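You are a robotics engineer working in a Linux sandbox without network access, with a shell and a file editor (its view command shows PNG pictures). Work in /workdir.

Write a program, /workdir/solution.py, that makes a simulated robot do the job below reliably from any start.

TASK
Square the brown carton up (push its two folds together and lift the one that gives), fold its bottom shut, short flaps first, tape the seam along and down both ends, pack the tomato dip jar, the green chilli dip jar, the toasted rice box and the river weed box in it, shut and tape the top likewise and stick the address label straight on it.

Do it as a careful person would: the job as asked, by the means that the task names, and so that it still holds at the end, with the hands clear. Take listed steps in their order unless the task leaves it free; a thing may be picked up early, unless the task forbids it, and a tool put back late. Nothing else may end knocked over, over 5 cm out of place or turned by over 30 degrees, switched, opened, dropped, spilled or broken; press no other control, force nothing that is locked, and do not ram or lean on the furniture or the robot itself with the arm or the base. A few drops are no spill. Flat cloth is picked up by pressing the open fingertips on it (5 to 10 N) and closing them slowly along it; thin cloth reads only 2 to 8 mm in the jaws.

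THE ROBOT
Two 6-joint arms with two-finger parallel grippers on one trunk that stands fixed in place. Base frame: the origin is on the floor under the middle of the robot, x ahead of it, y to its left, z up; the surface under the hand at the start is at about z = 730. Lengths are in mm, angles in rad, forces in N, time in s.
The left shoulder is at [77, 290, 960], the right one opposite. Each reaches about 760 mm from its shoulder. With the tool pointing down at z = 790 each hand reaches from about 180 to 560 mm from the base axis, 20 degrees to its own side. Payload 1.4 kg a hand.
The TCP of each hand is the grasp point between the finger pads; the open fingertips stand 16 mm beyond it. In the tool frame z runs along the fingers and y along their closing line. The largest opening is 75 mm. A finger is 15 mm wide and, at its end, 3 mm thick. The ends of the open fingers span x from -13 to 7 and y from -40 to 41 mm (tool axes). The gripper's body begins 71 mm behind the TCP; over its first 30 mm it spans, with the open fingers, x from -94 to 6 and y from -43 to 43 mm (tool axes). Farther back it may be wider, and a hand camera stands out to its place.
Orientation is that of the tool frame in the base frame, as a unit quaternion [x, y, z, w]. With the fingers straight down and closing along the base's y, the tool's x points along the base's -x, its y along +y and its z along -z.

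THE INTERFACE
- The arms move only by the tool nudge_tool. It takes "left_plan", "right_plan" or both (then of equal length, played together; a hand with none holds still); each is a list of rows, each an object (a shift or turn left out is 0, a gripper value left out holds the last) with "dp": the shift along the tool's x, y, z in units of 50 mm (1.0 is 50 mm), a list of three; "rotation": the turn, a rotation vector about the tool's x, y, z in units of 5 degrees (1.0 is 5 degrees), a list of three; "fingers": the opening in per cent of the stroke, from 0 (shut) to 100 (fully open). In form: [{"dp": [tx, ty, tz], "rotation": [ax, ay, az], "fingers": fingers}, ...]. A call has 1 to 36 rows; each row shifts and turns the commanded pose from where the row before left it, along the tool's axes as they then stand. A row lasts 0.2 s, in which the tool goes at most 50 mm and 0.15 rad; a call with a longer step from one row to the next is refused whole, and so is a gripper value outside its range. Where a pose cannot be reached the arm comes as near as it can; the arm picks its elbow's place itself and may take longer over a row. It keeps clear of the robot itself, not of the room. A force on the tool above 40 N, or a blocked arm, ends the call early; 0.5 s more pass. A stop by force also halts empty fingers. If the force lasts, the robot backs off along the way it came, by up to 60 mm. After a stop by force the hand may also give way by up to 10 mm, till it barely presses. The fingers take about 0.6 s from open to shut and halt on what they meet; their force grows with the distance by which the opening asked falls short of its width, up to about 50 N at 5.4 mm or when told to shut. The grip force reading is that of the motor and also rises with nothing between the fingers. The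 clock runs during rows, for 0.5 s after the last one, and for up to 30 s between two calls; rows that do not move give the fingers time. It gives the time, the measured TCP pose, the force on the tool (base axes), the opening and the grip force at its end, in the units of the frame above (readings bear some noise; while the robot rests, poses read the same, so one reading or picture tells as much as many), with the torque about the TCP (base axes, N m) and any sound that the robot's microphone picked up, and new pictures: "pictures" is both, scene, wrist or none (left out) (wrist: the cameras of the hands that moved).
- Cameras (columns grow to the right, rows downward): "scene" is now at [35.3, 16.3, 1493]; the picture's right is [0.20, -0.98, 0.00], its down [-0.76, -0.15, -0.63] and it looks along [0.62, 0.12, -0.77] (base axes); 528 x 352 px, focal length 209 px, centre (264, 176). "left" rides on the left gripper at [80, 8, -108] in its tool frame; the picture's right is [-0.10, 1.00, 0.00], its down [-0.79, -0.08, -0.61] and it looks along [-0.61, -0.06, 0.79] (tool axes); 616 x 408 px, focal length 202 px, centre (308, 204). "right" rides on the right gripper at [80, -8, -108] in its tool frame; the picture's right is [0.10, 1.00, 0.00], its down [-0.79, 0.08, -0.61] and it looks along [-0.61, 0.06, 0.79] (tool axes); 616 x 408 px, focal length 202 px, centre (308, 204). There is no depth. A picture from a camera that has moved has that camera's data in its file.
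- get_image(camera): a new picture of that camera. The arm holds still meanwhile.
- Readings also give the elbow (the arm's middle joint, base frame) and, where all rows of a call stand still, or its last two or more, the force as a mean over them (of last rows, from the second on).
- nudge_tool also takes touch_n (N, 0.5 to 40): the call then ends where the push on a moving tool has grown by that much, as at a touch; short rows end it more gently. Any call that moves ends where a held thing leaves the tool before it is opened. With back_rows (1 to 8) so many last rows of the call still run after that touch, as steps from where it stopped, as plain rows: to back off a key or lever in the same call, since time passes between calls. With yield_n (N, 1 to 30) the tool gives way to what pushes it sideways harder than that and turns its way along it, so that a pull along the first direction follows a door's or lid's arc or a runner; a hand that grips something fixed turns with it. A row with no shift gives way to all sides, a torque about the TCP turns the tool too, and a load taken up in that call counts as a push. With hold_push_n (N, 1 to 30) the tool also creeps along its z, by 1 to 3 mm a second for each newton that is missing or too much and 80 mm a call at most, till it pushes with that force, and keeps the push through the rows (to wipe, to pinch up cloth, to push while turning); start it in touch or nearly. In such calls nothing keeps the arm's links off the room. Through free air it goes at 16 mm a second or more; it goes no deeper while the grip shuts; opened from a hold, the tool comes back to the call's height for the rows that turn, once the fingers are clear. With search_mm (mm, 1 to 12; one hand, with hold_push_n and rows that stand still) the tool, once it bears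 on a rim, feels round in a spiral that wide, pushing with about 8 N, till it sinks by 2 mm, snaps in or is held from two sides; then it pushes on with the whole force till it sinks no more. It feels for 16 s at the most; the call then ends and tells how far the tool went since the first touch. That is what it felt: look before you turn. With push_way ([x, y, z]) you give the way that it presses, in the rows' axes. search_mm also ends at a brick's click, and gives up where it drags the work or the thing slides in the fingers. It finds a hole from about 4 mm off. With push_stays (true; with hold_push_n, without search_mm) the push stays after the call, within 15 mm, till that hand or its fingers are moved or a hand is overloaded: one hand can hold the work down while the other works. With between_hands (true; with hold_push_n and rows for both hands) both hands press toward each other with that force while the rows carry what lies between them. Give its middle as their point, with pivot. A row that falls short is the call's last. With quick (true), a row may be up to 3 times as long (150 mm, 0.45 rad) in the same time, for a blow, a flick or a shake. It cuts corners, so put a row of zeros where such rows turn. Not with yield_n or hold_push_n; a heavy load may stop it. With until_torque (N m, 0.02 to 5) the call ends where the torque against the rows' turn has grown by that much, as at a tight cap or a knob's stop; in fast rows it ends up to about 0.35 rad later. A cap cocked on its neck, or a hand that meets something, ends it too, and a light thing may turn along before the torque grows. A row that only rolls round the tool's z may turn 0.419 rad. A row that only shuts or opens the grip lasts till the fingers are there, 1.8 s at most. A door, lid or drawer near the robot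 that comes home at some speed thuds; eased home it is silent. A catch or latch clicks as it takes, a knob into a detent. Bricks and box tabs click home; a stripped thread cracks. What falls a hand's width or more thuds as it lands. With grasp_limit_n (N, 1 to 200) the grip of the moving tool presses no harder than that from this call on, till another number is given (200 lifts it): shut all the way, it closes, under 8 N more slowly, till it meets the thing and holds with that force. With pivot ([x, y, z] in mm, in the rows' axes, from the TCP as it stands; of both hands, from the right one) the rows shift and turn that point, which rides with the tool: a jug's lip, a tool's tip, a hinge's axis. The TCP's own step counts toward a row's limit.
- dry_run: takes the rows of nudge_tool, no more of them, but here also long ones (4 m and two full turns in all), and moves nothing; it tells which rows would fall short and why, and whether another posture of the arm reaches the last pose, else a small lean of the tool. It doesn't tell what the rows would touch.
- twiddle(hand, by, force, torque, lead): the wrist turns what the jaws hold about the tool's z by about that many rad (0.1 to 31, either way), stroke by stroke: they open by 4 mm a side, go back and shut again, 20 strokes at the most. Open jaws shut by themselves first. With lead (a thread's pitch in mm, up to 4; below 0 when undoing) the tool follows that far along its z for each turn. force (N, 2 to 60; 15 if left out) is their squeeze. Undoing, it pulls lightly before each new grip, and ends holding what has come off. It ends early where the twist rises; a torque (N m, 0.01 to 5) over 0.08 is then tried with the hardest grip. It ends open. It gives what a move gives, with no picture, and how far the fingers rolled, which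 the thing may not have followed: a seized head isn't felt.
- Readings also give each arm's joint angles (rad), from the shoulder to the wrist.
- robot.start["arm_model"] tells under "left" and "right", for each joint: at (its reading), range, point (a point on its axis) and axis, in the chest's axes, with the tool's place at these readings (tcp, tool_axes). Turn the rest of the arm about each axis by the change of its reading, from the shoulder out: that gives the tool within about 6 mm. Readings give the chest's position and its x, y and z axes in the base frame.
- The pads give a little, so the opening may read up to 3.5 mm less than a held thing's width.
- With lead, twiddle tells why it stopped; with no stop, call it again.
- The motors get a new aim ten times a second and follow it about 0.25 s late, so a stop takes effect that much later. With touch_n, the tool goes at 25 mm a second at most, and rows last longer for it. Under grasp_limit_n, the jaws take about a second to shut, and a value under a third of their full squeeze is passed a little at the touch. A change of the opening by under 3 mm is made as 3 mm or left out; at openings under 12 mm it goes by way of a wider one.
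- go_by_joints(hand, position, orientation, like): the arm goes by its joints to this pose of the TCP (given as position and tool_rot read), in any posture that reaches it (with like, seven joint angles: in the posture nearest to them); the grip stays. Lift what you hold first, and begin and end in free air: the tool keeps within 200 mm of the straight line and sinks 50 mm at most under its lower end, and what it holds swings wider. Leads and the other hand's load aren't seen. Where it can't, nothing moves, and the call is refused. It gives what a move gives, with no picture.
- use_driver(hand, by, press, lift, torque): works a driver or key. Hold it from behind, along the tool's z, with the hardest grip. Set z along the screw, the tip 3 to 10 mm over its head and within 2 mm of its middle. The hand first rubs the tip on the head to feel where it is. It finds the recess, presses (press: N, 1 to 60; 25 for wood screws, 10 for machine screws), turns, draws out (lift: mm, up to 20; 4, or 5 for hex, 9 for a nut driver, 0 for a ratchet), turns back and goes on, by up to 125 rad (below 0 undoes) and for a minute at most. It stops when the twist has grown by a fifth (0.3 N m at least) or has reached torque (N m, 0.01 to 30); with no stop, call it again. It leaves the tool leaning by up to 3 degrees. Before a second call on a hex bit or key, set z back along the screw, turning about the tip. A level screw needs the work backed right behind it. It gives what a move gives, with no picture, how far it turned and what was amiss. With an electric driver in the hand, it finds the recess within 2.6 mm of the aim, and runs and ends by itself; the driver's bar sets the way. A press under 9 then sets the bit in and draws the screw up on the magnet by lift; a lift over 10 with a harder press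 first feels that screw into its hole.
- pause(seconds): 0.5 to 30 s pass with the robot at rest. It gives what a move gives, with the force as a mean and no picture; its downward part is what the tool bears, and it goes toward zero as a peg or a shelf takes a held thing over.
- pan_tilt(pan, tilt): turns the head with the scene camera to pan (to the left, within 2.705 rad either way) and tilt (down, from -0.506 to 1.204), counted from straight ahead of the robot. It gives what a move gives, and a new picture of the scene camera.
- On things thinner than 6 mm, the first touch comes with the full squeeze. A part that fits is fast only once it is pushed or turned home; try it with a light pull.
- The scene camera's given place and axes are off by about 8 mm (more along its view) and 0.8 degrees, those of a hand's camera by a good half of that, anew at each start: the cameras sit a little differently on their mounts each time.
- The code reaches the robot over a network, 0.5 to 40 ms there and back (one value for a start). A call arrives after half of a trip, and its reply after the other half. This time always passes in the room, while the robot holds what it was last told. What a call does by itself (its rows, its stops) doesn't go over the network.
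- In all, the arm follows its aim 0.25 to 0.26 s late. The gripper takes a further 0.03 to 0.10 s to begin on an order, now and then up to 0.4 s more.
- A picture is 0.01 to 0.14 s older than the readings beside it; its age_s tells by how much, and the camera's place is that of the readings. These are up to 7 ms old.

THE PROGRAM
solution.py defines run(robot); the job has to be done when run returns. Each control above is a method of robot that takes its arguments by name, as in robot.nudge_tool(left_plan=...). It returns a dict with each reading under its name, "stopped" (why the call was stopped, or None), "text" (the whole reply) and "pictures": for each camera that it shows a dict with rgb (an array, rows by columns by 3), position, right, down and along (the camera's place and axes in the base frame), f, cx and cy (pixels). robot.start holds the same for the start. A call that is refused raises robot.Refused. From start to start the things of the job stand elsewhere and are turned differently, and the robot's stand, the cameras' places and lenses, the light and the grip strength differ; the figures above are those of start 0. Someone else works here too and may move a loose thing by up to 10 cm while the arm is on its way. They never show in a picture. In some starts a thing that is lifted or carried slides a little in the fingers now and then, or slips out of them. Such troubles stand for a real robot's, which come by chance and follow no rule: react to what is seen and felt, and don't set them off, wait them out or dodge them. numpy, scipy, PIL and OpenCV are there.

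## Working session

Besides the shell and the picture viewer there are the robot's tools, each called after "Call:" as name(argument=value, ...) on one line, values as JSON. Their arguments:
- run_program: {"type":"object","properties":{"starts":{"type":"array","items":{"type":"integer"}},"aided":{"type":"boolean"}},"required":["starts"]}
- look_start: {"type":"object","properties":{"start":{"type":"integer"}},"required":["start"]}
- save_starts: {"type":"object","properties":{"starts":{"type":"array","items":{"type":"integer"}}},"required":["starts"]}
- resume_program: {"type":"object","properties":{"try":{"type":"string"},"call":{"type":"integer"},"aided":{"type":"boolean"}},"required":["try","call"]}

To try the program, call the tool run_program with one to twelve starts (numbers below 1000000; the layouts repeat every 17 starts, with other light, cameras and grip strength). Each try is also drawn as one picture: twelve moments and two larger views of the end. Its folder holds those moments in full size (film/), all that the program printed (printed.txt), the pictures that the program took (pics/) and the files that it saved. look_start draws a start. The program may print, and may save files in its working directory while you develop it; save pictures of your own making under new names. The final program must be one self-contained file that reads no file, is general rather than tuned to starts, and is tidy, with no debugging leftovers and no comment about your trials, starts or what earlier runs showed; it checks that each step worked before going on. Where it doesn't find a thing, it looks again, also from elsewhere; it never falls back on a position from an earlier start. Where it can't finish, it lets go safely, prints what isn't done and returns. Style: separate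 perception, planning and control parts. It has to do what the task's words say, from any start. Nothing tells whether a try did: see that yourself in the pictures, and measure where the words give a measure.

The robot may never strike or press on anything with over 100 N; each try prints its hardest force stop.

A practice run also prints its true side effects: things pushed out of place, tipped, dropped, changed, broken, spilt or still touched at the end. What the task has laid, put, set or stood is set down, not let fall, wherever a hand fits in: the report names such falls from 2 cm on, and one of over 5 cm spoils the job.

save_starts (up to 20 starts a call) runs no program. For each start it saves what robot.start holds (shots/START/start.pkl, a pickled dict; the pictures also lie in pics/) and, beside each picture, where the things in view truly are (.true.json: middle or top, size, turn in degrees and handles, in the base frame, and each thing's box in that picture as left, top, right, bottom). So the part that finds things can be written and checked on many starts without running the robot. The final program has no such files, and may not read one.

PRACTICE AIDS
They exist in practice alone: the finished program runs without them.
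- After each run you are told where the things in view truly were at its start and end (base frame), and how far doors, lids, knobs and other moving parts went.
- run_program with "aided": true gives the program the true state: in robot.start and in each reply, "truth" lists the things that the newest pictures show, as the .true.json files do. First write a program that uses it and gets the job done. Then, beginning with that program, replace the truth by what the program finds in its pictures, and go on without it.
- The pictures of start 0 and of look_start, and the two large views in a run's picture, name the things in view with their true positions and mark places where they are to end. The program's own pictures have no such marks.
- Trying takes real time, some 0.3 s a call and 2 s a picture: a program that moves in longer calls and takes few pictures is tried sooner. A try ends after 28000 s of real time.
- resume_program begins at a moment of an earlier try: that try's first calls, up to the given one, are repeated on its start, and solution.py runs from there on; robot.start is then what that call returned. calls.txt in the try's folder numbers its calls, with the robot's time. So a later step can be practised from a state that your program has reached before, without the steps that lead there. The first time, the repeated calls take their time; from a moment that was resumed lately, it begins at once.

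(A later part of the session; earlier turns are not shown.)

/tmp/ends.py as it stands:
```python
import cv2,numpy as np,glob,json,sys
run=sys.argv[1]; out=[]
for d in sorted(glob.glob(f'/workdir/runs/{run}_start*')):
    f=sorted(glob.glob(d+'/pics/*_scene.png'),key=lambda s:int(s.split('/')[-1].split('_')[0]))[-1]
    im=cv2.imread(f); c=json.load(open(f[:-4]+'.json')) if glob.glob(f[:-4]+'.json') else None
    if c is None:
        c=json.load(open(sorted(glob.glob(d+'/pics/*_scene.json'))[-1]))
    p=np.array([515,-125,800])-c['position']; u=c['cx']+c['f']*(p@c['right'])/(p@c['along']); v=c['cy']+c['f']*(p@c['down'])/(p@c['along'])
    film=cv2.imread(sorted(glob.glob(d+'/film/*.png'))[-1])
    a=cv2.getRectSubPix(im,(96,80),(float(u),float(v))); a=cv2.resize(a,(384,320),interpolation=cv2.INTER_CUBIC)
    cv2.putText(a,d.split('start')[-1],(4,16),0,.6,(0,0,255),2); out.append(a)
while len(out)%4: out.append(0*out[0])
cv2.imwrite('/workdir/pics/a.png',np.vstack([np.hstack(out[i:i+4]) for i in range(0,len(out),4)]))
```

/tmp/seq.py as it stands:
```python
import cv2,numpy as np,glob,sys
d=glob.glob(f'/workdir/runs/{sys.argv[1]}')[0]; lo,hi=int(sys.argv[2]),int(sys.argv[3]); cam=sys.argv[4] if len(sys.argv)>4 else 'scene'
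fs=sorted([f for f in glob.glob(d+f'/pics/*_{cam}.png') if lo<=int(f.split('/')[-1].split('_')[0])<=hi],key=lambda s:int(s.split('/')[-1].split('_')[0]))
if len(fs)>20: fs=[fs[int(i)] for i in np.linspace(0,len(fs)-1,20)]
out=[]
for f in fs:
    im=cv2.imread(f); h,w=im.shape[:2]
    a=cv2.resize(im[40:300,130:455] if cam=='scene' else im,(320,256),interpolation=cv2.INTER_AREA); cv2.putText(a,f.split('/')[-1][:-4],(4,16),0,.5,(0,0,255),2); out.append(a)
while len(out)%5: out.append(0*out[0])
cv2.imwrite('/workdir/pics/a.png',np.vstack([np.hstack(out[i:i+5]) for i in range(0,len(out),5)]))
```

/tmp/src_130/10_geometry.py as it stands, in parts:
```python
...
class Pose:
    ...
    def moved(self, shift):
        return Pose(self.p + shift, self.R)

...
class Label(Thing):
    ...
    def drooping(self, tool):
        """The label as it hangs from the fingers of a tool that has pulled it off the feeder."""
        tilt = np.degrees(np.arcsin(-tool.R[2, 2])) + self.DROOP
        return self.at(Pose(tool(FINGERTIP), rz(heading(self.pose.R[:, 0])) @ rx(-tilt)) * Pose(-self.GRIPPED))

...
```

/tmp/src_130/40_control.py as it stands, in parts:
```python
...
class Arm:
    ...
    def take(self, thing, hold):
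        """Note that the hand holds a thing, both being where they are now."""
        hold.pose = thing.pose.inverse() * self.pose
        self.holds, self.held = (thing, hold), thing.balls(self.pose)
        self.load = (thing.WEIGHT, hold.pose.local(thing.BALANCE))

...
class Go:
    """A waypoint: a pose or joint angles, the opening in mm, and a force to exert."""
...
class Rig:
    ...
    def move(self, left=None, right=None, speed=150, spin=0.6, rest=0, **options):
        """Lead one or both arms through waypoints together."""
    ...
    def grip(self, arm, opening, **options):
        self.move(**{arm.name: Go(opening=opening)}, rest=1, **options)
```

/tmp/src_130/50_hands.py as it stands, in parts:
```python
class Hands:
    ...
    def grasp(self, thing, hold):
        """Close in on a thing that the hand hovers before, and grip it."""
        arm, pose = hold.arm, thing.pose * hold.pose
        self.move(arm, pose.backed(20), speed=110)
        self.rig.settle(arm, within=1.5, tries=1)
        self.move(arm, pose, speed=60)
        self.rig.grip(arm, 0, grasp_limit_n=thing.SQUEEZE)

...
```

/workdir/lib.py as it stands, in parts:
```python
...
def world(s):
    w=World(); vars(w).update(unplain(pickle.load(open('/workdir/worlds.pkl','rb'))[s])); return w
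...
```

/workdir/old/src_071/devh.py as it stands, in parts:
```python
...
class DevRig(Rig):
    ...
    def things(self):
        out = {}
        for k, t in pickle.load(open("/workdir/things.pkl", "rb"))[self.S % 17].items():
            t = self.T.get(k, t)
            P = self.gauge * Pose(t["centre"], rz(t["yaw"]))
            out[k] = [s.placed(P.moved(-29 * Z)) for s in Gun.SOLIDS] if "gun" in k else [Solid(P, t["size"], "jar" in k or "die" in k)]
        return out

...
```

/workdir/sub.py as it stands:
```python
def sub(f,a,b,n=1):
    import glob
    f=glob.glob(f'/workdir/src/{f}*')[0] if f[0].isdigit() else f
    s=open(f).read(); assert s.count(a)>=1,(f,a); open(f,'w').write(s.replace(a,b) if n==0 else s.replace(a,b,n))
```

```bash
cd /workdir; cat src/50_hands.py
```

```text
class Hands:
    """The moves that all steps are made of."""

    def __init__(self, rig):
        self.rig, self.left, self.right = rig, rig.left, rig.right
        self.world, self.origins, self.lost = World(), {}, set()
        self.eyes, self.plan = Eyes(rig, self.world), LabellingPlanner(self.world, rig.left, rig.right)

    def move(self, arm, way, **options):
        self.rig.move(**{arm.name: way}, **options)

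    def move_all(self, ways, **options):
        self.rig.move(**{arm.name: way for arm, way in ways.items()}, **options)

    def bear(self, legs, **options):
        self.rig.bear(**{arm.name: leg for arm, leg in legs.items()}, **options)

    def go(self, arm, to, opening=None, **room):
        """Take a hand through free air to a pose or a posture."""
        q = to if isinstance(to, np.ndarray) else arm.model.inverse(to)[0]
        widest = arm.opening if opening is None else max(opening, arm.opening)
        if np.abs(q - arm.q_goal).max() < 0.01 and opening is None:
            return
        space = self.plan.space(arm, widest, **room)
        if arm.held is None:
            space.held = np.vstack([hand_balls(part * widest)[:FINGER_BALLS] for part in (0, 0.5)])
        laden = arm.holds is not None and arm.holds[0].name in self.origins
        way = laden and space.first_free(self.plan.carrying_ways(arm, q))
        way, speed = (way, 100) if way else space.route(arm.q_goal, q)
        way = [Go(posture, opening) for posture in way]
        if opening is not None and opening < widest - 3:
            first = way[0].to
            way.insert(0, Go(arm.q_goal + (first - arm.q_goal) * 50 / max(50, arm.goal.gap(arm.model.forward(first))[0])))
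        self.move(arm, way, speed=100 if laden else speed, spin=0.7)
        if arm.adrift or np.abs(arm.q_goal - arm.q + arm.trim).max() > 0.02 or arm.trim.any():
            self.rig.anchor(arm)
        if opening == 0:
            self.check_empty(arm)

    def check_empty(self, arm):
        """Make sure that fingers which were told to shut have caught nothing."""
        before = np.inf
        while 1.5 < arm.width < before - 1:
            before = arm.width
            self.rig.move(**{arm.name: Go()}, rest=2)
        if arm.width > 1.5:
            self.rig.grip(arm, arm.width + 20)
            raise Trouble(f"the {arm.name} fingers shut on something")

    def park(self, *arms):
        for arm in arms:
            self.go(arm, Planner.PARKS[arm.name])

    def locate(self, thing, *arms, **options):
        """A thing as it is now. If it is not seen, the hands make way and then look for it themselves."""
        seen = self.eyes.find(thing, *arms, **options)
        idle = [arm for arm in (self.right, self.left) if not arm.busy]
        if not seen and idle:
            self.park(*idle)
            seen = self.eyes.find(thing, **options)
        for arm in idle * (not seen):
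            for q in self.plan.lookouts(arm, thing.pose.p, 2, (220, 380), 30):
                self.go(arm, q)
                seen = seen or self.eyes.find(thing, arm, **options)
            self.park(arm)
            if seen:
                break
        if not seen:
            raise Trouble(f"the {self.miss(thing).name} was not found")
        return seen

    def miss(self, thing):
        """Note that a thing may have fallen over, if it is of a kind that can."""
        if len(thing.stances()) > 1:
            self.lost.add(thing.name)
        return thing

    def look_round(self, thing):
        """A thing that may have fallen, however it has come to rest. The nearer hand keeps well off as it looks for it."""
        views, idle = [], [arm for arm in (self.left, self.right) if not arm.busy]
        arm = min(idle, key=lambda arm: norm(thing.pose.p - arm.model.chain.base))
        for q in self.plan.lookouts(arm, thing.pose.p, 2, (260, 420), 110):
            self.go(arm, q)
            views.append(self.rig.look(arm.name))
        self.park(arm)
        return self.eyes.find_among(thing.stances(), [*views, self.rig.look("scene")]) or self.locate(thing.upright())

    def approach(self, name, plan, **options):
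        """Bring hands to their places before a thing, anew if it is then seen elsewhere.

        The plan takes the thing and gives what was chosen, and a function that gives for
        the thing a waypoint for each hand. Returns the thing and what was chosen."""
        for _ in range(4):
            thing = self.world[name]
            chosen, hover = plan(thing)
            legs = hover(thing)
            self.park(*[arm for arm in (self.left, self.right) if arm is not next(iter(legs)) and not arm.busy])
            for arm, leg in legs.items():
                self.go(arm, leg.to, leg.opening)
            goals = [arm.q_goal for arm in legs]
            seen = self.locate(thing, *legs, **options)
            length, angle = thing.pose.gap(seen.pose)
            in_reach = all(arm.model.inverse(leg.to)[1] > 0 for arm, leg in hover(seen).items())
            if length < (14 if in_reach else 3) and angle < 0.14:
                for (arm, leg), q in zip(hover(seen).items(), goals):
                    if arm.q_goal is not q:
                        self.go(arm, leg.to, leg.opening)
                self.move_all(hover(seen), speed=80)
                self.rig.settle(*legs)
                if max(norm(arm.lag) for arm in legs) > 15:
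                    raise Trouble(f"a hand did not get to its place before the {name}")
                return seen, chosen
        raise Trouble(f"the {name} does not stay in its place")

    def drag(self, start, goal, touches, force):
        """Press fingertips on a thing that they hover over, and lead its frame from a start to a goal."""
        def legs(frame, height, pushes):
            return {arm.name: Go(touch.pose(frame, height * Z), push=pushes[arm], at=touch.tip) for arm, touch in touches.items()}
        weight = {arm: -force * Z for arm in touches}
        self.rig.move(**legs(start, 0, {arm: 0 * Z for arm in touches}), speed=50)
        self.rig.bear(**legs(start, 0, weight))
        count = 1 + int(max(norm(goal(touch.point) - start(touch.point)) for touch in touches.values()) / 30)
        frames = [slide(start, goal, part) for part in np.linspace(0, 1, count + 1)]
        friction = dict.fromkeys(touches, 0.4 * force)
        for before, after in zip(frames, frames[1:]):
            ways = {arm: unit(after(touch.point) - before(touch.point) + 1e-6 * X) for arm, touch in touches.items()}
            self.rig.move(**legs(after, 0, {arm: weight[arm] + friction[arm] * ways[arm] for arm in touches}), speed=80)
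            for arm, touch in touches.items():
                friction[arm] = np.clip(friction[arm] + 0.7 * arm.error(touch.tip) @ ways[arm], 0, force)
        self.rig.bear(**{arm.name: Go(arm.pose, push=0 * Z, at=touch.tip) for arm, touch in touches.items()})
        self.move_all({arm: arm.goal.moved(30 * Z) for arm in touches})

    def grasp(self, thing, hold):
        """Close in on a thing that the hand hovers before, and grip it."""
        arm, pose = hold.arm, thing.pose * hold.pose
        self.move(arm, pose.backed(20), speed=110)
        self.rig.settle(arm, within=1.5, tries=1)
        self.move(arm, pose, speed=60)
        self.rig.grip(arm, 0, grasp_limit_n=thing.SQUEEZE)

    def pick(self, thing, hold):
        arm = hold.arm
        self.grasp(thing, hold)
        if abs(arm.width - thing.GIRTH) > 8:
            self.release(hold)
            raise Trouble(f"the grip missed the {self.miss(thing).name}")
        arm.take(thing, Hold(arm, hold.pose, min(hold.opening, 64), hold.way_in))
        self.origins[thing.name] = self.world.things.pop(thing.name).pose
        self.move(arm, arm.pose.moved(30 * Z), speed=80)

    def set_down(self, arm, goal, height=30):
        """Carry what a hand holds to a pose and let it go there."""
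        thing, hold = arm.holds
        pose = goal * hold.settled(0.5)
        self.go(arm, pose.moved(height * Z))
        self.rig.settle(arm, within=1.5)
        self.move(arm, pose.moved(-3 * Z), speed=50)
        arm.unload()
        self.move(arm, pose)
        self.release(hold)
        return self.world.put(thing.at(goal))

    def lift_off(self, arm, touch):
        """Ease a pressing fingertip and raise it."""
        self.bear({arm: Go(arm.pose, push=0 * Z, at=touch.tip)})
        self.move(arm, arm.goal.moved(30 * Z))

    def release(self, hold):
        arm = hold.arm
        self.rig.grip(arm, hold.opening)
        arm.holds = arm.held = None
        arm.unload()
        self.move(arm, arm.goal.backed(hold.way_in), speed=110)

    def let_go(self, arm):
        """Open a hand wherever it is. A thing that it has lost is taken to lie under it, till it is seen."""
        thing, hold = arm.holds
        self.rig.grip(arm, 24)
        arm.holds = arm.held = None
        arm.unload()
        if thing.name in self.origins:
            self.world.put(thing.at(arm.pose * hold.pose.inverse()).upright())
            self.lost.add(thing.name)

    def grip_card(self, hold):
        self.rig.grip(hold.arm, 0, grasp_limit_n=Carton.SQUEEZE)
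        if not 1.0 < hold.arm.width < 6:
            self.release(hold)
            raise Trouble("the grip missed the flap")
        hold.arm.holds = (self.world["carton"], hold)
```

```bash
cd /workdir; d=runs/130_start1026; sed -n '1000,1066p' $d/calls.txt | awk '{printf "%s:%s:%s  ", $1,$2,$4}'; echo; ls $d/pics/*.png | xargs -n1 basename | sort -n | awk -F_ '$1>1020 && $1<1115' | tr '\n' ' '; python /tmp/seq.py 130_start1026 1050 1110; cp pics/a.png pics/b.png; python /tmp/seq.py 130_start1026 1050 1110 left
```

```text
1000:1424.3:nudge_tool  1001:1425.3:nudge_tool  1002:1426.2:nudge_tool  1003:1427.2:nudge_tool  1004:1428.8:nudge_tool  1005:1430.3:nudge_tool  1006:1434.1:nudge_tool  1007:1435.0:nudge_tool  1008:1435.8:nudge_tool  1009:1437.3:nudge_tool  1010:1438.1:nudge_tool  1011:1439.0:nudge_tool  1012:1440.1:nudge_tool  1013:1441.0:nudge_tool  1014:1441.8:nudge_tool  1015:1442.5:nudge_tool  1016:1443.7:nudge_tool  1017:1444.6:nudge_tool  1018:1445.6:nudge_tool  1019:1446.5:nudge_tool  1020:1447.7:nudge_tool  1021:1448.8:nudge_tool  1022:1450.7:nudge_tool  1023:1451.8:nudge_tool  1024:1453.0:nudge_tool  1025:1453.9:nudge_tool  1026:1454.7:nudge_tool  1027:1458.5:nudge_tool  1028:1459.3:go_by_joints  1029:1460.8:nudge_tool  1030:1468.9:nudge_tool  1031:1474.3:nudge_tool  1032:1475.0:go_by_joints  1033:1476.4:nudge_tool  1034:1477.1:nudge_tool  1035:1478.3:nudge_tool  1036:1479.6:nudge_tool  1037:1479.7:get_image  1038:1482.9:nudge_tool  1039:1482.9:get_image  1040:1483.0:get_image  1041:1488.0:nudge_tool  1042:1488.1:get_image  1043:1493.1:nudge_tool  1044:1496.3:nudge_tool  1045:1496.3:get_image  1046:1499.4:nudge_tool  1047:1503.1:nudge_tool  1048:1503.2:get_image  1049:1504.2:nudge_tool  1050:1504.9:nudge_tool  1051:1505.7:nudge_tool  1052:1506.4:nudge_tool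  1053:1507.8:nudge_tool  1054:1508.5:nudge_tool  1055:1509.5:nudge_tool  1056:1510.2:nudge_tool  1057:1511.1:nudge_tool  1058:1512.0:nudge_tool  1059:1512.8:nudge_tool  1060:1513.5:nudge_tool  1061:1516.0:nudge_tool  1062:1519.8:nudge_tool  1063:1520.6:go_by_joints  1064:1521.3:nudge_tool  1065:1522.1:nudge_tool  1066:1522.1:get_image  
1077_right.png 1079_scene.png 1080_scene.png 1082_right.png 1085_left.png 1088_left.png 1106_scene.png 1107_scene.png 1109_left.png 1110_scene.png 1112_scene.png 
```

View /workdir/pics/b.png

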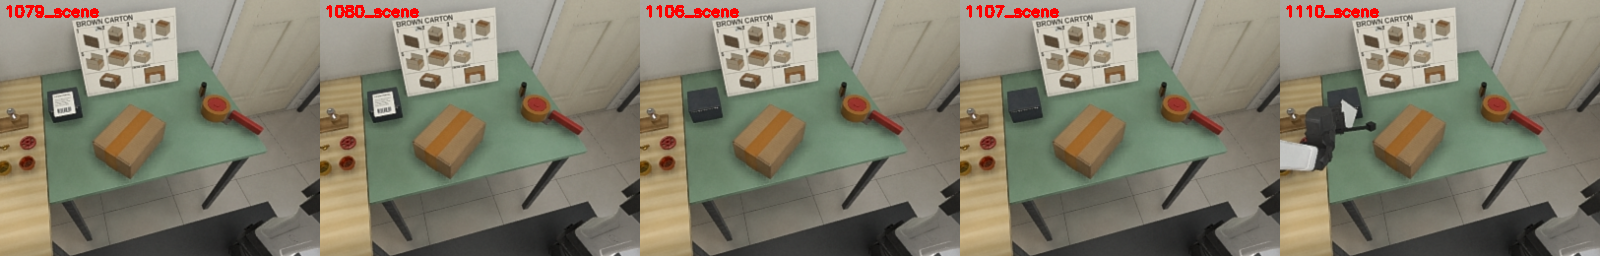

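View /workdir/pics/a.png

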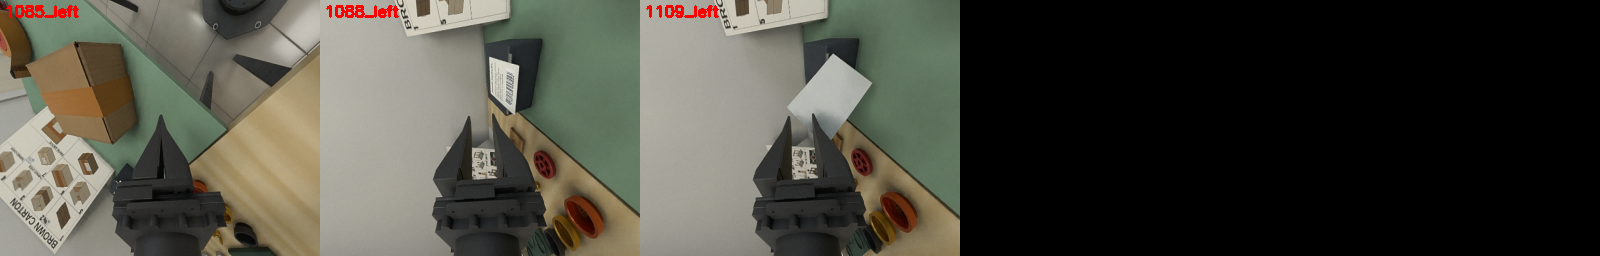

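```bash
cd /workdir; grep -n "class Label" -A42 src/20_perception.py src/25_finding.py src/10_geometry.py | cut -d- -f3- | head -70; grep -n "def take" -A14 src/40_control.py; grep -n "def retreat" -A22 src/3*.py | cut -d- -f3-; grep -n "def check_grip" -A32 src/45_eyes.py; cat lib.py | head -60
```

```text
src/10_geometry.py:488:class Label(Thing):
    """The address label. Its y runs along it, away from the end that overhangs the feeder."""
    WIDTH, LENGTH, FEEDER_TOP = 76.0, 114.0, 75.0
    GIRTH, GRIPPED, DROOP = 0.0, vec(0, -41, 0), 15.0
    SLIP = vec(6, 2, 6, *np.radians([6, 5, 2]))

    def __init__(self):
        super().__init__("address label", [Solid(Pose(), (self.WIDTH + 1, self.LENGTH + 1, 0.2))], ["white"])
        self.pose = on_table(0, 0, 0, self.FEEDER_TOP)

    def drooping(self, tool):
        """The label as it hangs from the fingers of a tool that has pulled it off the feeder."""
        tilt = np.degrees(np.arcsin(-tool.R[2, 2])) + self.DROOP
        return self.at(Pose(tool(FINGERTIP), rz(heading(self.pose.R[:, 0])) @ rx(-tilt)) * Pose(-self.GRIPPED))

    def feeder(self):
        return Thing("label feeder", [block((-60, 60), (-34, 84), (-self.FEEDER_TOP, 0))]).at(self.pose)


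class Gun(Thing):
    """The tape gun. Its frame is under its middle as it lies, x toward its head."""
    ROLLER, ROLLER_RADIUS = vec(141, -50, 29), 12.0
    GIRTH, WEIGHT, BALANCE, DRAGGING = 22.0, 4.3, vec(30, -5, 25), 10.0
    ROLL, HANDLE = vec(38, 10, 29), vec(-86.5, -17, 29)
    COVERS = [Solid(Pose(ROLL - Z), (100, 100, 46), True)]

    def __init__(self):
        shape = [Solid(Pose(self.ROLL), (105, 105, 56), True), Solid(Pose(self.HANDLE), (134, 22, 36)),
                 Solid(Pose(self.ROLLER), (24, 24, 56), True), Solid(Pose((118, -26, 29), rz(-55)), (50, 20, 56)),
                 Solid(Pose((0, -3, 3)), (70, 50, 6))]
        marks = [Solid(Pose(self.ROLL + (0, 0, 25)), (73, 73, 1), True), Solid(Pose(self.HANDLE), (127.5, 17.5, 29.5))]
        super().__init__("tape gun", shape, ["red"], marks, turns=range(0, 360, 8))

    def pulling_point(self, way):
        return self.ROLL + 28 * Z + 25 * way

    def stances(self):
        """It lies flat, or stands on its roll like a wheel, with its head or its handle down."""
        wheel = self.upright().pose * Pose(self.shape[0].half[0] * Z, rx(-90))
        return [self.upright(), *[self.at(wheel * Pose(R=rz(angle)) * Pose(-self.ROLL)) for angle in (50, -21)]]


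class Carton(Thing):
39:    def take(self, thing, hold):
40-        """Note that the hand holds a thing, both being where they are now."""
41-        hold.pose = thing.pose.inverse() * self.pose
42-        self.holds, self.held = (thing, hold), thing.balls(self.pose)
43-        self.load = (thing.WEIGHT, hold.pose.local(thing.BALANCE))
44-
45-    def unload(self):
46-        """Note that the held thing's weight rests on something else."""
47-        self.load, self.trim = (0.0, np.zeros(3)), np.zeros(6)
48-
49-    @property
50-    def lost_hold(self):
51-        return self.holds is not None and abs(self.width - self.holds[0].GIRTH) > 10
52-
53-    def carrying(self, q):
src/35_plans.py:118:    def retreat(self, arm):
        """The pose to which a hand best draws back from whatever it may be touching."""
        back, up = grid((0, 40, 80), (0, 40, 80, 140))
        ends, space = arm.goal.backed(back[:, None]).moved(up[:, None] * Z), self.space(arm)
        q, margin = arm.model.inverse(Pose.stack([arm.goal.moved(part * (ends.p - arm.goal.p)) for part in (0.2, 0.5, 1)], 1))
        return ends[np.argmax(np.minimum(space.clearance(q), 25).sum(1) - (back + up) / 50 - 1000 * (margin.min(1) < 0))]

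    def carrying_ways(self, arm, goal):
        """Rows of postures by which a hand may take what it holds to a posture.

        Those come first that keep it low, level and well over the table the most, where a fall would do no harm."""
        (thing, hold), model, random = arm.holds, arm.model, np.random.default_rng(0)
        start, end = model.forward(arm.q_goal), model.forward(goal)
        order = 1 if start.p[2] <= end.p[2] else -1
        by_tool, margin = model.inverse(rising_ways(*(start, end)[::order], hold.pose.R[2], random)[:, ::order])
        by_joints = winding_ways(arm.q_goal, goal, random)
        q = np.vstack([by_tool, by_joints])
        margin = np.vstack([margin, model.inverse(model.forward(by_joints))[1]])
        q = q[(margin.min(1) >= min(0.05, margin[0, 0], margin[0, -1])) & (np.abs(np.diff(q, axis=1)).max((1, 2)) < 0.9)]
        poses = model.forward(q) * hold.pose.inverse()
        middle = poses(thing.BALANCE)
        height = middle[..., 2] - middle[..., [0, -1], 2].min(1, keepdims=True)
        harm = 1 + np.abs(height) / 40 + 6 * np.arccos(poses.R[..., 2, 2].clip(-1, 1))
67:    def check_grip(self, arm):
68-        """See how a thing has slid in the fingers. Tells whether it was seen there."""
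69-        thing, hold = arm.holds
70-        if arm.lost_hold:
71-            raise Trouble(f"the {thing.name} slipped out of the fingers")
72-        arm.held = None
73-        views = [self.rig.look(arm.name), self.rig.look("scene")]
74-        expected = Gripped(thing, hold.pose, arm.pose)
75-        fit = self.fit(views, expected, thing.SLIP, 14) or self.fit(views[:1], expected, thing.SLIP, 14)
76-        arm.take(thing.at((fit.thing if fit else expected).pose), hold)
77-        return fit is not None
78-
79-    def taped_share(self, camera, end, side):
80-        """The part of an end's seam (side 0), or of its tail on the right (-1) or the left (1) wall, that shows tape.
81-
82-        Tape is less blue than the card beside it, in any light."""
83-        view = self.rig.look(camera)
84-        fit = self.fit([view], self.world["carton"], leeway(4, 2), 10)
85-        seam = (fit.thing if fit else self.world["carton"]).seam(end)
86-        x, y, z = grid([side * Carton.HALF[0]], (-12, 12), range(-12, -37, -8)) if side else grid(range(-90, 91, 10), (-12, 12), [0])
87-        track, beside = seam(np.column_stack([x, y, z])), seam(np.column_stack([x, 4 * y, z]))
88-        seen, warmth = view.sees(track) & view.sees(beside), -np.diff(view.chroma())[..., 0]
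89-        if seen.mean() < 0.5:
90-            raise Trouble("the tape could not be seen")
91-        track, beside = (view.sample(warmth, view.project(points[seen])[0]) for points in (track, beside))
92-        return np.mean(track - np.median(beside) > 0.17)
93-
94-    def find_table(self):
95-        """Find the table and what can be seen on it. Returns the picture."""
96-        for pan, tilt in self.HEAD:
97-            self.rig.call("pan_tilt", pan=pan, tilt=tilt)
98-            view = self.rig.look("scene")
99-            try:
import glob,pickle,sys,time,json,warnings
warnings.filterwarnings('ignore')
exec(''.join(open(f).read() for f in sorted(glob.glob('/workdir/src/*.py')))+open('/workdir/devh.py').read())
def views(run):
    out=[]
    f=open(glob.glob(f'/workdir/runs/{run}*/views.pkl')[0],'rb'); ds=[]
    while f.peek(1):
        d=pickle.load(f); ds+=d if isinstance(d,list) else [d]
    for d in ds:
        v=object.__new__(View); v.screens=[]; vars(v).update(unplain(d)); v.cache={}; out.append(v)
    return out
def job(run,mark):
    """a Job in the state of a run's mark, without a robot"""
    global RESUME
    RESUME=(glob.glob(f'/workdir/runs/{run}*')[0].split('/')[-1],mark)
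    class R: start=None
    return DevJob(R())
def rect(v,F,xr,yr,z=0,sc=3,g=20):
    """picture of view v on plane z of frame F; x right, y up"""
    xs=np.arange(xr[0],xr[1],1/sc); ys=np.arange(yr[1],yr[0],-1/sc)
    P=np.stack([*np.meshgrid(xs,ys),np.full((len(ys),len(xs)),z)],-1)
    uv=(v.project(F(P))[0]-.5).astype(np.float32)
    im=cv2.remap(np.ascontiguousarray(v.rgb[...,::-1]),uv[...,0],uv[...,1],cv2.INTER_CUBIC)
    if not g: return im
    ov=im.copy()
    for x in range(int(np.ceil(xr[0]/g))*g,int(xr[1]),g):
        u=int((x-xr[0])*sc); cv2.line(ov,(u,0),(u,im.shape[0]),(0,255,255),1); cv2.putText(im,str(x),(u+1,10),0,.35,(255,0,0))
    for y in range(int(np.ceil(yr[0]/g))*g,int(yr[1]),g):
        u=int((yr[1]-y)*sc); cv2.line(ov,(0,u),(im.shape[1],u),(0,255,255),1); cv2.putText(im,str(y),(0,u-1),0,.35,(255,0,0))
    return cv2.addWeighted(ov,.25,im,.75,0)
def draw(f,i=0,sc=2,pad=15):
    s=f.sightings[i]; im=cv2.resize(s.view.rgb[...,::-1],None,fx=sc,fy=sc,interpolation=cv2.INTER_CUBIC)
    for p,g,fo,t in zip(s.pixels,s.good,s.found,s.pixels+s.shifts[:,None]*s.normals):
        cv2.circle(im,tuple(((p*sc-.5)*4).astype(int).tolist()),4,(0,255,255) if g else (0,0,255) if fo else (255,0,0),-1,cv2.LINE_AA,2)
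    if not len(s.pixels): return im
    lo=np.maximum(s.pixels.min(0)-pad,0)*sc; hi=(s.pixels.max(0)+pad)*sc
    return im[int(lo[1]):int(hi[1]),int(lo[0]):int(hi[0])]
def sheet(ims,cols,w,h,out='/workdir/pics/a.png'):
    o=[]
    for im in ims:
        k=min(w/im.shape[1],h/im.shape[0]); im=cv2.resize(np.ascontiguousarray(im),None,fx=k,fy=k,interpolation=cv2.INTER_AREA if k<1 else cv2.INTER_CUBIC)[:h,:w]; c=np.zeros((h,w,3),np.uint8); c[:im.shape[0],:im.shape[1]]=im; o.append(c)
    o+=[o[0]*0]*(-len(o)%cols); cv2.imwrite(out,np.vstack([np.hstack(o[i:i+cols]) for i in range(0,len(o),cols)]))
def world(s):
    w=World(); vars(w).update(unplain(pickle.load(open('/workdir/worlds.pkl','rb'))[s])); return w
def planner(s):
    st=pickle.load(open(f'/workdir/shots/{s}/start.pkl','rb')); L,R=Arm('left',st),Arm('right',st); ARMS.update(left=L,right=R)
    for a in (L,R): a.q_goal=a.model.inverse(Planner.PARKS[a.name])[0]
    return LabellingPlanner(world(s),L,R)
def topmap(w,extra=(),title='',k=.3,pts=()):
    def px(p): return np.stack([(380-p[...,1])*k,(860-p[...,0])*k],-1).astype(np.int32)
    im=np.full((int(760*k),int(1060*k),3),255,np.uint8)
    def poly(P,col,t=1): cv2.polylines(im,[cv2.convexHull(px(P))],True,col,t,cv2.LINE_AA)
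    cv2.fillConvexPoly(im,cv2.convexHull(px(w.table.pose(np.c_[Solid.CORNERS[:,:2]*w.table.half,np.zeros(8)]))),(215,240,215))
    f,sp=w.table.leaflet; cv2.line(im,*[tuple(px(f((0,y,0))).tolist()) for y in(-sp/2,sp/2)],(0,0,0),2)
    for so in extra: poly(so.vertices(),(230,170,170))
    for n,t in w.things.items():
        if n in('table','surroundings'): continue
        col=(0,0,255) if 'tomato' in n else (0,160,0) if 'chilli' in n else (0,190,220) if 'rice' in n else (160,160,0) if 'weed' in n else (30,90,160) if n=='carton' else (100,100,100)
        for so in t.solids(): poly(so.vertices(),col,2 if t.name in [g.name for g in GOODS] else 1)
    for p in pts: cv2.circle(im,tuple(px(p).tolist()),1,(255,0,255),-1)
```

```bash
cd /workdir; cat src/40_control.py; cat runs/130_start1026/pics/1088_left.json
```

```text
# ======================================================================
# Control
# ======================================================================

class Arm:
    """One arm's state: what it was told, and where it truly is."""

    def __init__(self, name, start):
        self.name = name
        chain = Chain(name, start["arm_model"][name])
        reading = self.reading(start)
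        self.model = ArmModel(chain, reading.inverse() * View(name, start["pictures"][name]).given)
        self.read(start)
        self.fingers = 100 * min(1, self.width / 75)
        self.load, self.held, self.holds = (0.0, np.zeros(3)), None, None
        self.forget_command()

    def reading(self, reply):
        rotation = Rotation.from_quat(reply[self.name + "_tool_rot"]).as_matrix()
        return Pose(reply[self.name + "_position"], rotation)

    def read(self, reply):
        chain = self.model.chain
        q = np.array(reply[self.name + "_joint angles"])[chain.JOINTS]
        self.read_pose = self.reading(reply)
        self.q_read = q + np.clip(chain.inverse(self.read_pose)[0] - q, -0.001, 0.001)
        self.force = np.array(reply[self.name + "_ft_force"], float)
        self.width = reply[self.name + "_grip_width"]

    def forget_command(self):
        """Take the arm's present place for its command."""
        self.command, self.q_command = self.read_pose, self.q_read
        self.q_goal = self.model.true_joints(self.q_read)
        self.lead, self.push = np.zeros(6), np.zeros(3)
        self.trim, self.adrift, self.told_fingers = np.zeros(6), True, None

    def take(self, thing, hold):
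        """Note that the hand holds a thing, both being where they are now."""
        hold.pose = thing.pose.inverse() * self.pose
        self.holds, self.held = (thing, hold), thing.balls(self.pose)
        self.load = (thing.WEIGHT, hold.pose.local(thing.BALANCE))

    def unload(self):
        """Note that the held thing's weight rests on something else."""
        self.load, self.trim = (0.0, np.zeros(3)), np.zeros(6)

    @property
    def lost_hold(self):
        return self.holds is not None and abs(self.width - self.holds[0].GIRTH) > 10

    def carrying(self, q):
        """How far the joints must lead to bear what the hand holds."""
        weight, at = self.load
        return self.model.lead(q, weight * Z, at) if weight else 0

    @property
    def q_flexed(self):
        """The read joints, with the links' flex under the present load."""
        model = self.model
        load = (self.q_command - self.q_read) * model.STIFFNESS
        load -= np.clip(load, -0.04 * model.STIFFNESS ** 0.6, 0.04 * model.STIFFNESS ** 0.6)
        return self.q_read + model.sag(self.q_read) - load * model.FLEX

    @property
    def q(self):
        return self.q_flexed + self.model.calibration[:6]

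    @property
    def pose(self):
        return self.model.forward(self.q)

    @property
    def goal(self):
        return self.model.forward(self.q_goal)

    @property
    def busy(self):
        return self.holds is not None or bool(self.push.any())

    @property
    def opening(self):
        """The opening that the fingers have, or will have."""
        return max(self.width, 0.75 * self.fingers)

    def balls(self, poses=None, opening=None):
        """The balls that fill the arm at its goal, or at each of some poses."""
        q = self.q_goal if poses is None else self.model.inverse(Pose.stack(poses))[0]
        return body_balls(self.model, q, self.opening if opening is None else opening, self.held)

    def error(self, at=FINGERTIP):
        """The force that would bring a point of the tool to its goal."""
        return self.model.stiffness(self.q, at) @ (self.goal(at) - self.pose(at))

    def lead_of(self, push, at):
        """How far the command must lead the tool to exert a force."""
        return norm(np.linalg.solve(self.model.stiffness(self.q, at), push))

    @property
    def lag(self):
        """From where the tool is to where it should be."""
        return self.goal.p - self.pose.p


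class Go:
    """A waypoint: a pose or joint angles, the opening in mm, and a force to exert."""

    def __init__(self, to=None, opening=None, push=None, at=FINGERTIP):
        self.to, self.opening, self.push, self.at = to, opening, push, at


class Rig:
    """Moves the arms in true coordinates and takes calibrated pictures."""

    def __init__(self, robot):
        self.robot = robot
        self.left, self.right = Arm("left", robot.start), Arm("right", robot.start)
        self.arms = {"left": self.left, "right": self.right}
        self.calibration = Calibration({name: arm.model for name, arm in self.arms.items()})
        self.balances = {name: View(name, picture).balance() for name, picture in robot.start["pictures"].items()}
        self.heard = ""

    def call(self, control, **arguments):
        try:
            reply = getattr(self.robot, control)(**arguments)
        except self.robot.Refused as refusal:
            raise Trouble(f"the robot refused a call: {refusal}") from None
        if "left_position" in reply:
            for arm in self.arms.values():
                arm.read(reply)
        self.heard += "".join(line for line in reply["text"].splitlines() if line.startswith("heard"))
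        return reply

    def look(self, camera):
        view = View(camera, self.call("get_image", camera=camera)["pictures"][camera])
        if camera in self.arms:
            view.q, view.opening = self.arms[camera].q_flexed, self.arms[camera].width
        view.pose = self.calibration.camera(view)
        view.cast, view.table_level = self.balances[camera]
        view.blockers = np.vstack([np.column_stack(body_balls(arm.model, arm.q, arm.width, arm.held))
                                   for arm in self.arms.values()])
        return view

    def move(self, left=None, right=None, speed=150, spin=0.6, rest=0, **options):
        """Lead one or both arms through waypoints together."""
        ways = {arm: way if isinstance(way, list) else [way]
                for arm, way in ((self.left, left), (self.right, right)) if way is not None}
        steps = {arm: [(arm.q_goal, arm.lead, arm.fingers)] for arm in ways}
        for i in range(max(map(len, ways.values()))):
            legs = {arm: way[i] if i < len(way) else Go() for arm, way in ways.items()}
            legs = {arm: leg if isinstance(leg, Go) else Go(leg) for arm, leg in legs.items()}
            count = max(self.rows_needed(arm, steps[arm][-1], leg, speed / 5, spin / 5)
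                        for arm, leg in legs.items())
            for arm, leg in legs.items():
                steps[arm] += self.interpolate(arm, steps[arm][-1], leg, count)
                arm.push = arm.push if leg.push is None else leg.push
        steps = {arm: rows[1:] + rows[-1:] * rest for arm, rows in steps.items()}
        for first in range(0, len(next(iter(steps.values()))), 36):
            self.play({arm: rows[first:first + 36] for arm, rows in steps.items()}, options)

    @staticmethod
    def lead_for(arm, q, leg, lead):
        if leg.push is None:
            return lead
        lead = arm.model.lead(q, leg.push, leg.at)
        return lead / np.maximum(1, arm.model.strain(lead))

    @staticmethod
    def joints_along(arm, q, leg, parts):
        if leg.to is None:
            return np.tile(q, (len(parts), 1))
        if isinstance(leg.to, np.ndarray):
            return q + (leg.to - q) * parts[:, None]
        joints, margin = arm.model.inverse(arm.model.forward(q).towards(leg.to, parts))
        if margin[parts > 0].min() < -0.08:
            raise Trouble(f"the {arm.name} hand cannot reach a place")
        return joints

    def rows_needed(self, arm, before, leg, shift, angle):
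        q, lead, _ = before
        parts = np.linspace(0, 1, 9)
        joints = self.joints_along(arm, q, leg, parts)
        joints = joints + lead + (self.lead_for(arm, joints, leg, lead) - lead) * parts[:, None]
        poses = arm.model.forward(joints)
        length, turned = 8 * np.max(poses[:-1].gap(poses[1:]), 1)
        swing = 8 * np.abs(np.diff(joints, axis=0)).max()
        return max(1, int(np.ceil(max(length / shift, turned / angle, swing / 0.25) - 1e-6)))

    def interpolate(self, arm, before, leg, count):
        q, lead, fingers = before
        if leg.opening is not None:
            fingers = float(np.clip(leg.opening / 0.75, 0, 100))
        parts = np.arange(1, count + 1) / count
        joints = self.joints_along(arm, q, leg, parts)
        leads = lead + (self.lead_for(arm, joints, leg, lead) - lead) * parts[:, None]
        return [(q, lead, fingers) for q, lead in zip(joints, leads)]

    def play(self, steps, options):
        plans, ends = {}, {}
        for arm, rows in steps.items():
            plan, command, fingers, chain = [], arm.command, arm.told_fingers, arm.model.chain
            for q, lead, opening in rows:
                q_command = np.clip(arm.model.read_joints(q) + lead + arm.carrying(q) + arm.trim,
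                                    chain.low + 0.003, chain.high - 0.003)
                pose = chain.forward(q_command)
                length, angle = command.gap(pose)
                pose = command.towards(pose, min(1, 49 / (length + 1e-6), 0.148 / (angle + 1e-6)))
                step = command.inverse() * pose
                plan.append({"dp": (step.p / 50).tolist(),
                             "rotation": (np.degrees(log_rot(step.R)) / 5).tolist()})
                if opening != fingers:
                    plan[-1]["fingers"] = fingers = opening
                command = pose
            plans[arm.name + "_plan"], ends[arm] = plan, (command, q_command, *rows[-1])
        reply = self.call("nudge_tool", **plans, **options)
        shortfalls = [float(mm) + 200 * float(rad) for mm, rad in re.findall(r"short by ([\d.]+) mm and ([\d.]+) rad", reply["text"])]
        for arm, end in ends.items():
            arm.command, arm.q_command, arm.q_goal, arm.lead, arm.fingers = end
            arm.told_fingers, arm.adrift = arm.fingers, arm.adrift or bool(shortfalls)
            if reply["stopped"]:
                arm.forget_command()
        if reply["stopped"]:
            raise Trouble(f"a move ended early: {reply['stopped']}")
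        if max(shortfalls, default=0) > 45:
            raise Trouble("a place was out of reach")

    def anchor(self, arm):
        """In free air, give the command as an absolute pose: stops and limits make it drift."""
        arm.trim, arm.adrift = np.zeros(6), False
        arm.q_command = arm.model.read_joints(arm.q_goal) + arm.carrying(arm.q_goal)
        arm.command = arm.model.chain.forward(arm.q_command)
        reply = self.call("go_by_joints", hand=arm.name, position=arm.command.p.tolist(),
                          orientation=Rotation.from_matrix(arm.command.R).as_quat().tolist(),
                          like=np.insert(arm.q_command, 2, 0).tolist())
        if reply["stopped"]:
            arm.forget_command()
            raise Trouble(f"a move ended early: {reply['stopped']}")

    def settle(self, *arms, within=1.0, tries=3):
        """In free air, make up for friction and load till the tools are at their goals."""
        for _ in range(tries):
            late = [arm for arm in arms if np.linalg.norm(arm.lag) > within]
            if not late:
                return
            for arm in late:
                arm.trim = np.clip(arm.trim + 0.9 * (arm.q_goal - arm.q), -0.2, 0.2)
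            self.move(**{arm.name: Go() for arm in late})

    def bear(self, speed=120, **legs):
        """Move tools that rest on something and change their forces, in steps that the robot allows."""
        arms = {self.arms[name]: leg for name, leg in legs.items()}
        before = {arm: (arm.goal, arm.push) for arm in arms}
        steps = max(arm.lead_of(leg.push - arm.push, leg.at) / (26 if arm.lead_of(leg.push, leg.at) < 70 else 13)
                    for arm, leg in arms.items())
        for part in np.linspace(0, 1, 2 + int(steps))[1:]:
            self.move(speed=speed, **{arm.name: Go(arms[arm].to and pose.towards(arms[arm].to, part), arms[arm].opening,
                                                   push + (arms[arm].push - push) * part, arms[arm].at)
                                      for arm, (pose, push) in before.items()})

    def grip(self, arm, opening, **options):
        self.move(**{arm.name: Go(opening=opening)}, rest=1, **options)
{"position": [513.5, -3.6, 923.3], "right": [-0.3648, 0.0268, -0.9307], "down": [-0.5728, 0.7816, 0.2471], "along": [0.734, 0.6233, -0.2698], "f": 202.1, "cx": 308.0, "cy": 204.0, "age_s": 0.018}
```

```bash
cd /workdir; python - <<'E'
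import cv2,numpy as np
d='runs/130_start1026/pics/'
a=cv2.imread(d+'1088_left.png'); b=cv2.imread(d+'1109_left.png')
c=cv2.imread(d+'1080_scene.png')[80:220,130:340]; e=cv2.imread(d+'1106_scene.png')[80:220,130:340]
c=cv2.resize(c,(616,408),interpolation=cv2.INTER_CUBIC); e=cv2.resize(e,(616,408),interpolation=cv2.INTER_CUBIC)
cv2.imwrite('pics/a.png',np.vstack([np.hstack([a,b]),np.hstack([c,e])]))
E
cat runs/130_start1026/pics/1109_left.json; ls runs/130_start1026/film; grep -n "class ArmModel" -A75 src/10_geometry.py | cut -d- -f2- | head -110
```

```text
{"position": [507.7, -6.2, 921.7], "right": [-0.3642, 0.0286, -0.9309], "down": [-0.5787, 0.7762, 0.2502], "along": [0.7297, 0.6299, -0.2661], "f": 202.1, "cx": 308.0, "cy": 204.0, "age_s": 0.042}00_0s.png
01_839s.png
02_1483s.png
03_1572s.png
04_1638s.png
05_1679s.png
06_1706s.png
07_1728s.png
08_1762s.png
09_1779s.png
10_1811s.png
11_1838s.png
246:class ArmModel:
    """The true arm: the chain with its calibration, its flex and its camera's mount."""
    STIFFNESS = vec(80, 80, 80, 10.5, 10.5, 10.5)
    FLEX = 0.15 / STIFFNESS
    GIVE = 1 / STIFFNESS + FLEX
    SAG = np.radians([0, 0.3, 0.4, 1.0, 1.0, 0])
    SPREAD = np.concatenate([np.radians([0.6, 0.5, 0.9, 3.5, 2.5, 1.3]), [20] * 3,
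                             [3, 3, 6], np.radians([0.5] * 3)])

    def __init__(self, chain, mount):
        self.chain, self.given_mount = chain, mount
        self.calibration = np.zeros(15)

    def sag(self, q):
        tool, points, directions = self.chain.links(q)
        hand, forearm = tool((-40, 0, -110))[..., None, :], points[..., 2:4, :].mean(-2, keepdims=True)
        lever = -cross(directions, hand - points)[..., 2]
        lever[..., :3] -= cross(directions, forearm - points)[..., :3, 2]
        return self.SAG * lever / 300

    def true_joints(self, q_read):
        return q_read + self.calibration[:6] + self.sag(q_read)

    def read_joints(self, q):
        return q - self.calibration[:6] - self.sag(q)

    def links(self, q):
        tool, points, directions = self.chain.links(q)
        shift = self.calibration[6:9]
        return tool.moved(shift), points + shift, directions

    def forward(self, q):
        return self.links(q)[0]

    def inverse(self, pose):
        """Joint angles for poses, and how far (rad) they stay within the arm's limits."""
        q, spare = self.chain.inverse(pose.moved(-self.calibration[6:9]))
        return q, np.minimum(self.margin(q), (spare - 5) / 80)

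    def margin(self, q):
        offset = self.calibration[:6]
        return np.minimum(q - self.chain.low - np.maximum(offset, 0),
                          self.chain.high + np.minimum(offset, 0) - q).min(-1)

    def torques(self, q, force, at=(0, 0, 0)):
        """Joint torques with which a point of the tool exerts a force."""
        tool, points, directions = self.links(q)
        return cross(directions, tool(at)[..., None, :] - points) @ np.asarray(force, float) / 1000

    def lead(self, q, force, at):
        """How far the joints' command must lead for a point of the tool to exert a force."""
        return self.torques(q, force, at) * self.GIVE

    def strain(self, lead):
        """The wrist's share of the lead that the robot allows before it takes the arm for blocked."""
        return np.abs(lead[..., 3:4]) / 0.18

    def leading(self, pose, force, at):
        """Where the command stands while a point of the tool at a pose exerts a force."""
        q = self.inverse(pose)[0]
        return self.forward(q + self.lead(q, force, at))

    def stiffness(self, q, at):
        """Force per mm at a point of the tool."""
        levers = self.torques(q, np.eye(3), at)
        return np.linalg.inv(1000 * levers.T @ (levers * self.GIVE[:, None]))

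    def mount(self, calibration=None):
        c = self.calibration if calibration is None else calibration
        return self.given_mount * Pose(c[9:12], exp_rot(c[12:15]))

    def camera(self, q_sagged, calibration):
        tool = self.chain.forward(q_sagged + calibration[:6]).moved(calibration[6:9])
        return tool * self.mount(calibration)
```

View /workdir/pics/a.png

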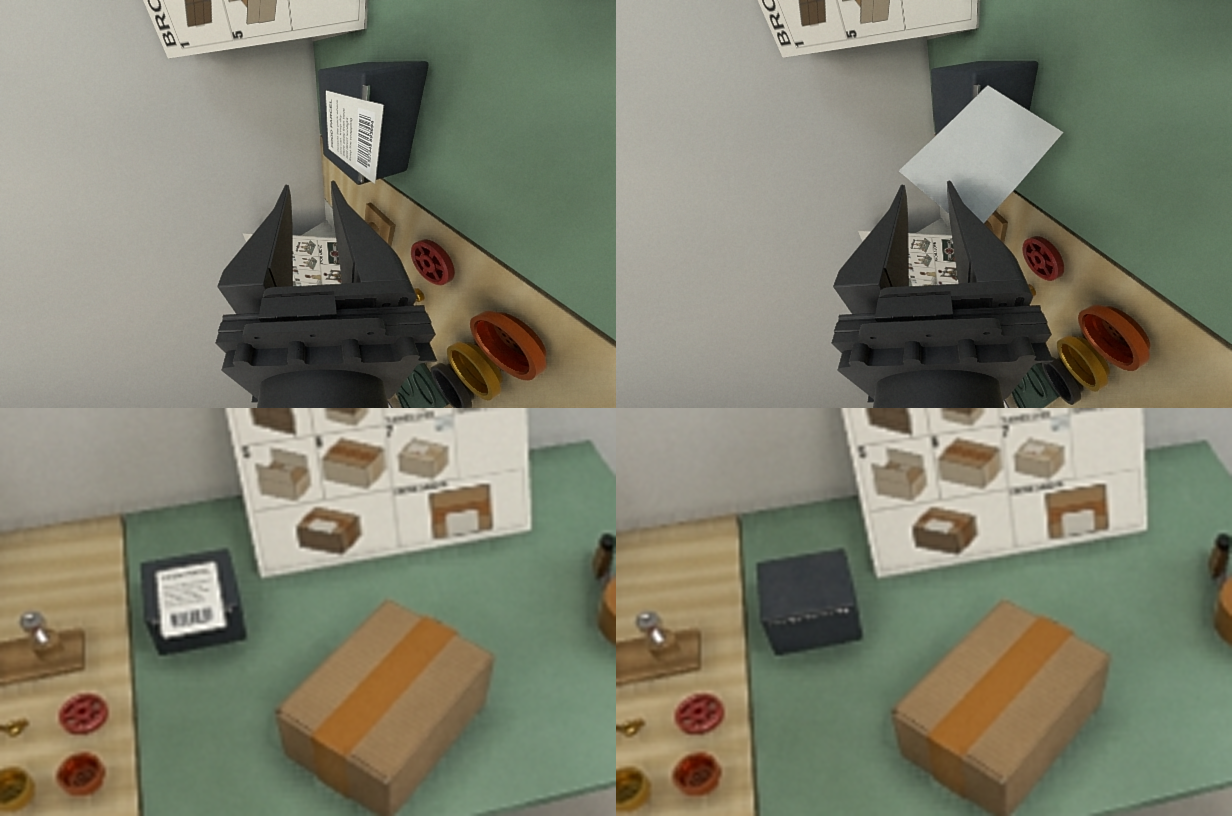

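```bash
cd /workdir; export OMP_NUM_THREADS=1 OPENBLAS_NUM_THREADS=1
cat > /tmp/e.py <<'E'
from sub import sub
sub('65', '''        self.grasp(label, hold)
        self.move(arm, [grip.moved(25 * back + 10 * Z), grip.moved(60 * back + 60 * Z)], speed=50)
        arm.take(label.drooping(arm.pose), hold)
        del self.world.things[label.name]
''', '''        try:
            self.grasp(label, hold)
        except Trouble as trouble:
            print(f"Gripping the label farther from its feeder, since {trouble}")
            self.move(arm, Go(grip.moved(5 * back), hold.opening), speed=50)
            self.rig.grip(arm, 0, grasp_limit_n=label.SQUEEZE)
        arm.take(self.world.things.pop(label.name).drooping(arm.pose), hold)
        self.move(arm, [grip.moved(25 * back + 10 * Z), grip.moved(60 * back + 60 * Z)], speed=50)
''')
E
PYTHONPATH=/workdir python /tmp/e.py; grep -n "WEIGHT\|SQUEEZE" src/10_geometry.py | head; cat mk.sh; for s in 1024 1025 1028; do d=runs/130_start$s; n=$(wc -l < $d/calls.txt); awk -v n=$n 'NR>n-125 && NR<n-75{printf "%s:%.1f ", substr($4,1,3), $2-p} {p=$2}' $d/calls.txt; echo; echo; done; python /tmp/ends.py 130
```

```text
396:    PRINT, SQUEEZE, GIRTH, COVERS = 0.0, 200.0, 45.0, ()
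397:    WEIGHT, BALANCE = 0.0, np.zeros(3)
473:    PRINT, SQUEEZE, GIRTH, DRAGGING = 50.0, 12.0, 42.0, 3.5
510:    GIRTH, WEIGHT, BALANCE, DRAGGING = 22.0, 4.3, vec(30, -5, 25), 10.0
537:    FLAT, WEIGHT, GIRTH = 2.1, 1.0, 3.0
cat src/*.py devh.py x.py > solution.py && python fake.py "$@"
nud:3.1 nud:3.9 get:0.0 nud:0.8 nud:0.7 nud:0.8 nud:0.7 nud:1.3 nud:0.7 nud:0.8 nud:0.9 nud:0.7 nud:0.9 nud:1.2 nud:2.5 nud:2.6 go_:0.8 get:0.0 get:0.0 get:0.1 get:0.1 get:0.0 nud:1.1 nud:0.7 nud:1.3 nud:1.1 nud:0.8 nud:4.1 nud:0.8 nud:1.1 nud:0.7 nud:0.7 nud:1.2 nud:3.7 nud:0.8 nud:0.7 nud:0.8 nud:3.3 go_:0.8 nud:5.6 go_:0.7 nud:0.7 nud:1.1 nud:0.8 nud:0.7 nud:0.7 nud:0.8 nud:0.7 nud:0.9 

nud:0.8 nud:0.7 nud:0.8 nud:1.3 nud:0.8 nud:0.8 nud:0.9 nud:0.7 nud:1.0 nud:1.1 nud:2.5 nud:2.1 go_:0.7 nud:0.7 nud:0.8 nud:0.7 get:0.0 get:0.0 get:0.1 get:0.1 get:0.1 nud:1.2 nud:0.7 nud:1.4 nud:1.1 nud:4.2 nud:0.8 nud:1.1 nud:0.8 nud:0.7 nud:1.1 nud:3.8 nud:0.7 nud:0.9 nud:0.7 nud:3.3 go_:0.8 nud:5.8 go_:0.7 nud:0.8 nud:1.1 nud:0.8 nud:0.7 nud:0.7 nud:0.8 nud:0.7 nud:0.7 go_:0.8 nud:0.7 

nud:3.2 get:0.0 nud:3.0 nud:4.0 get:0.0 nud:0.8 nud:0.7 nud:1.3 nud:0.8 nud:0.7 nud:0.8 nud:0.9 nud:0.7 nud:0.9 nud:1.2 nud:2.5 nud:2.9 go_:0.7 nud:0.8 get:0.0 get:0.0 get:0.1 get:0.0 nud:1.3 nud:0.7 nud:1.3 nud:0.7 nud:1.2 nud:0.7 nud:5.4 nud:1.1 nud:0.8 nud:0.7 nud:1.1 nud:3.7 nud:0.8 nud:0.7 nud:0.8 nud:4.7 go_:0.8 nud:0.8 nud:0.8 nud:1.1 nud:0.8 nud:0.7 nud:0.7 nud:0.8 nud:0.8 nud:0.7 
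```

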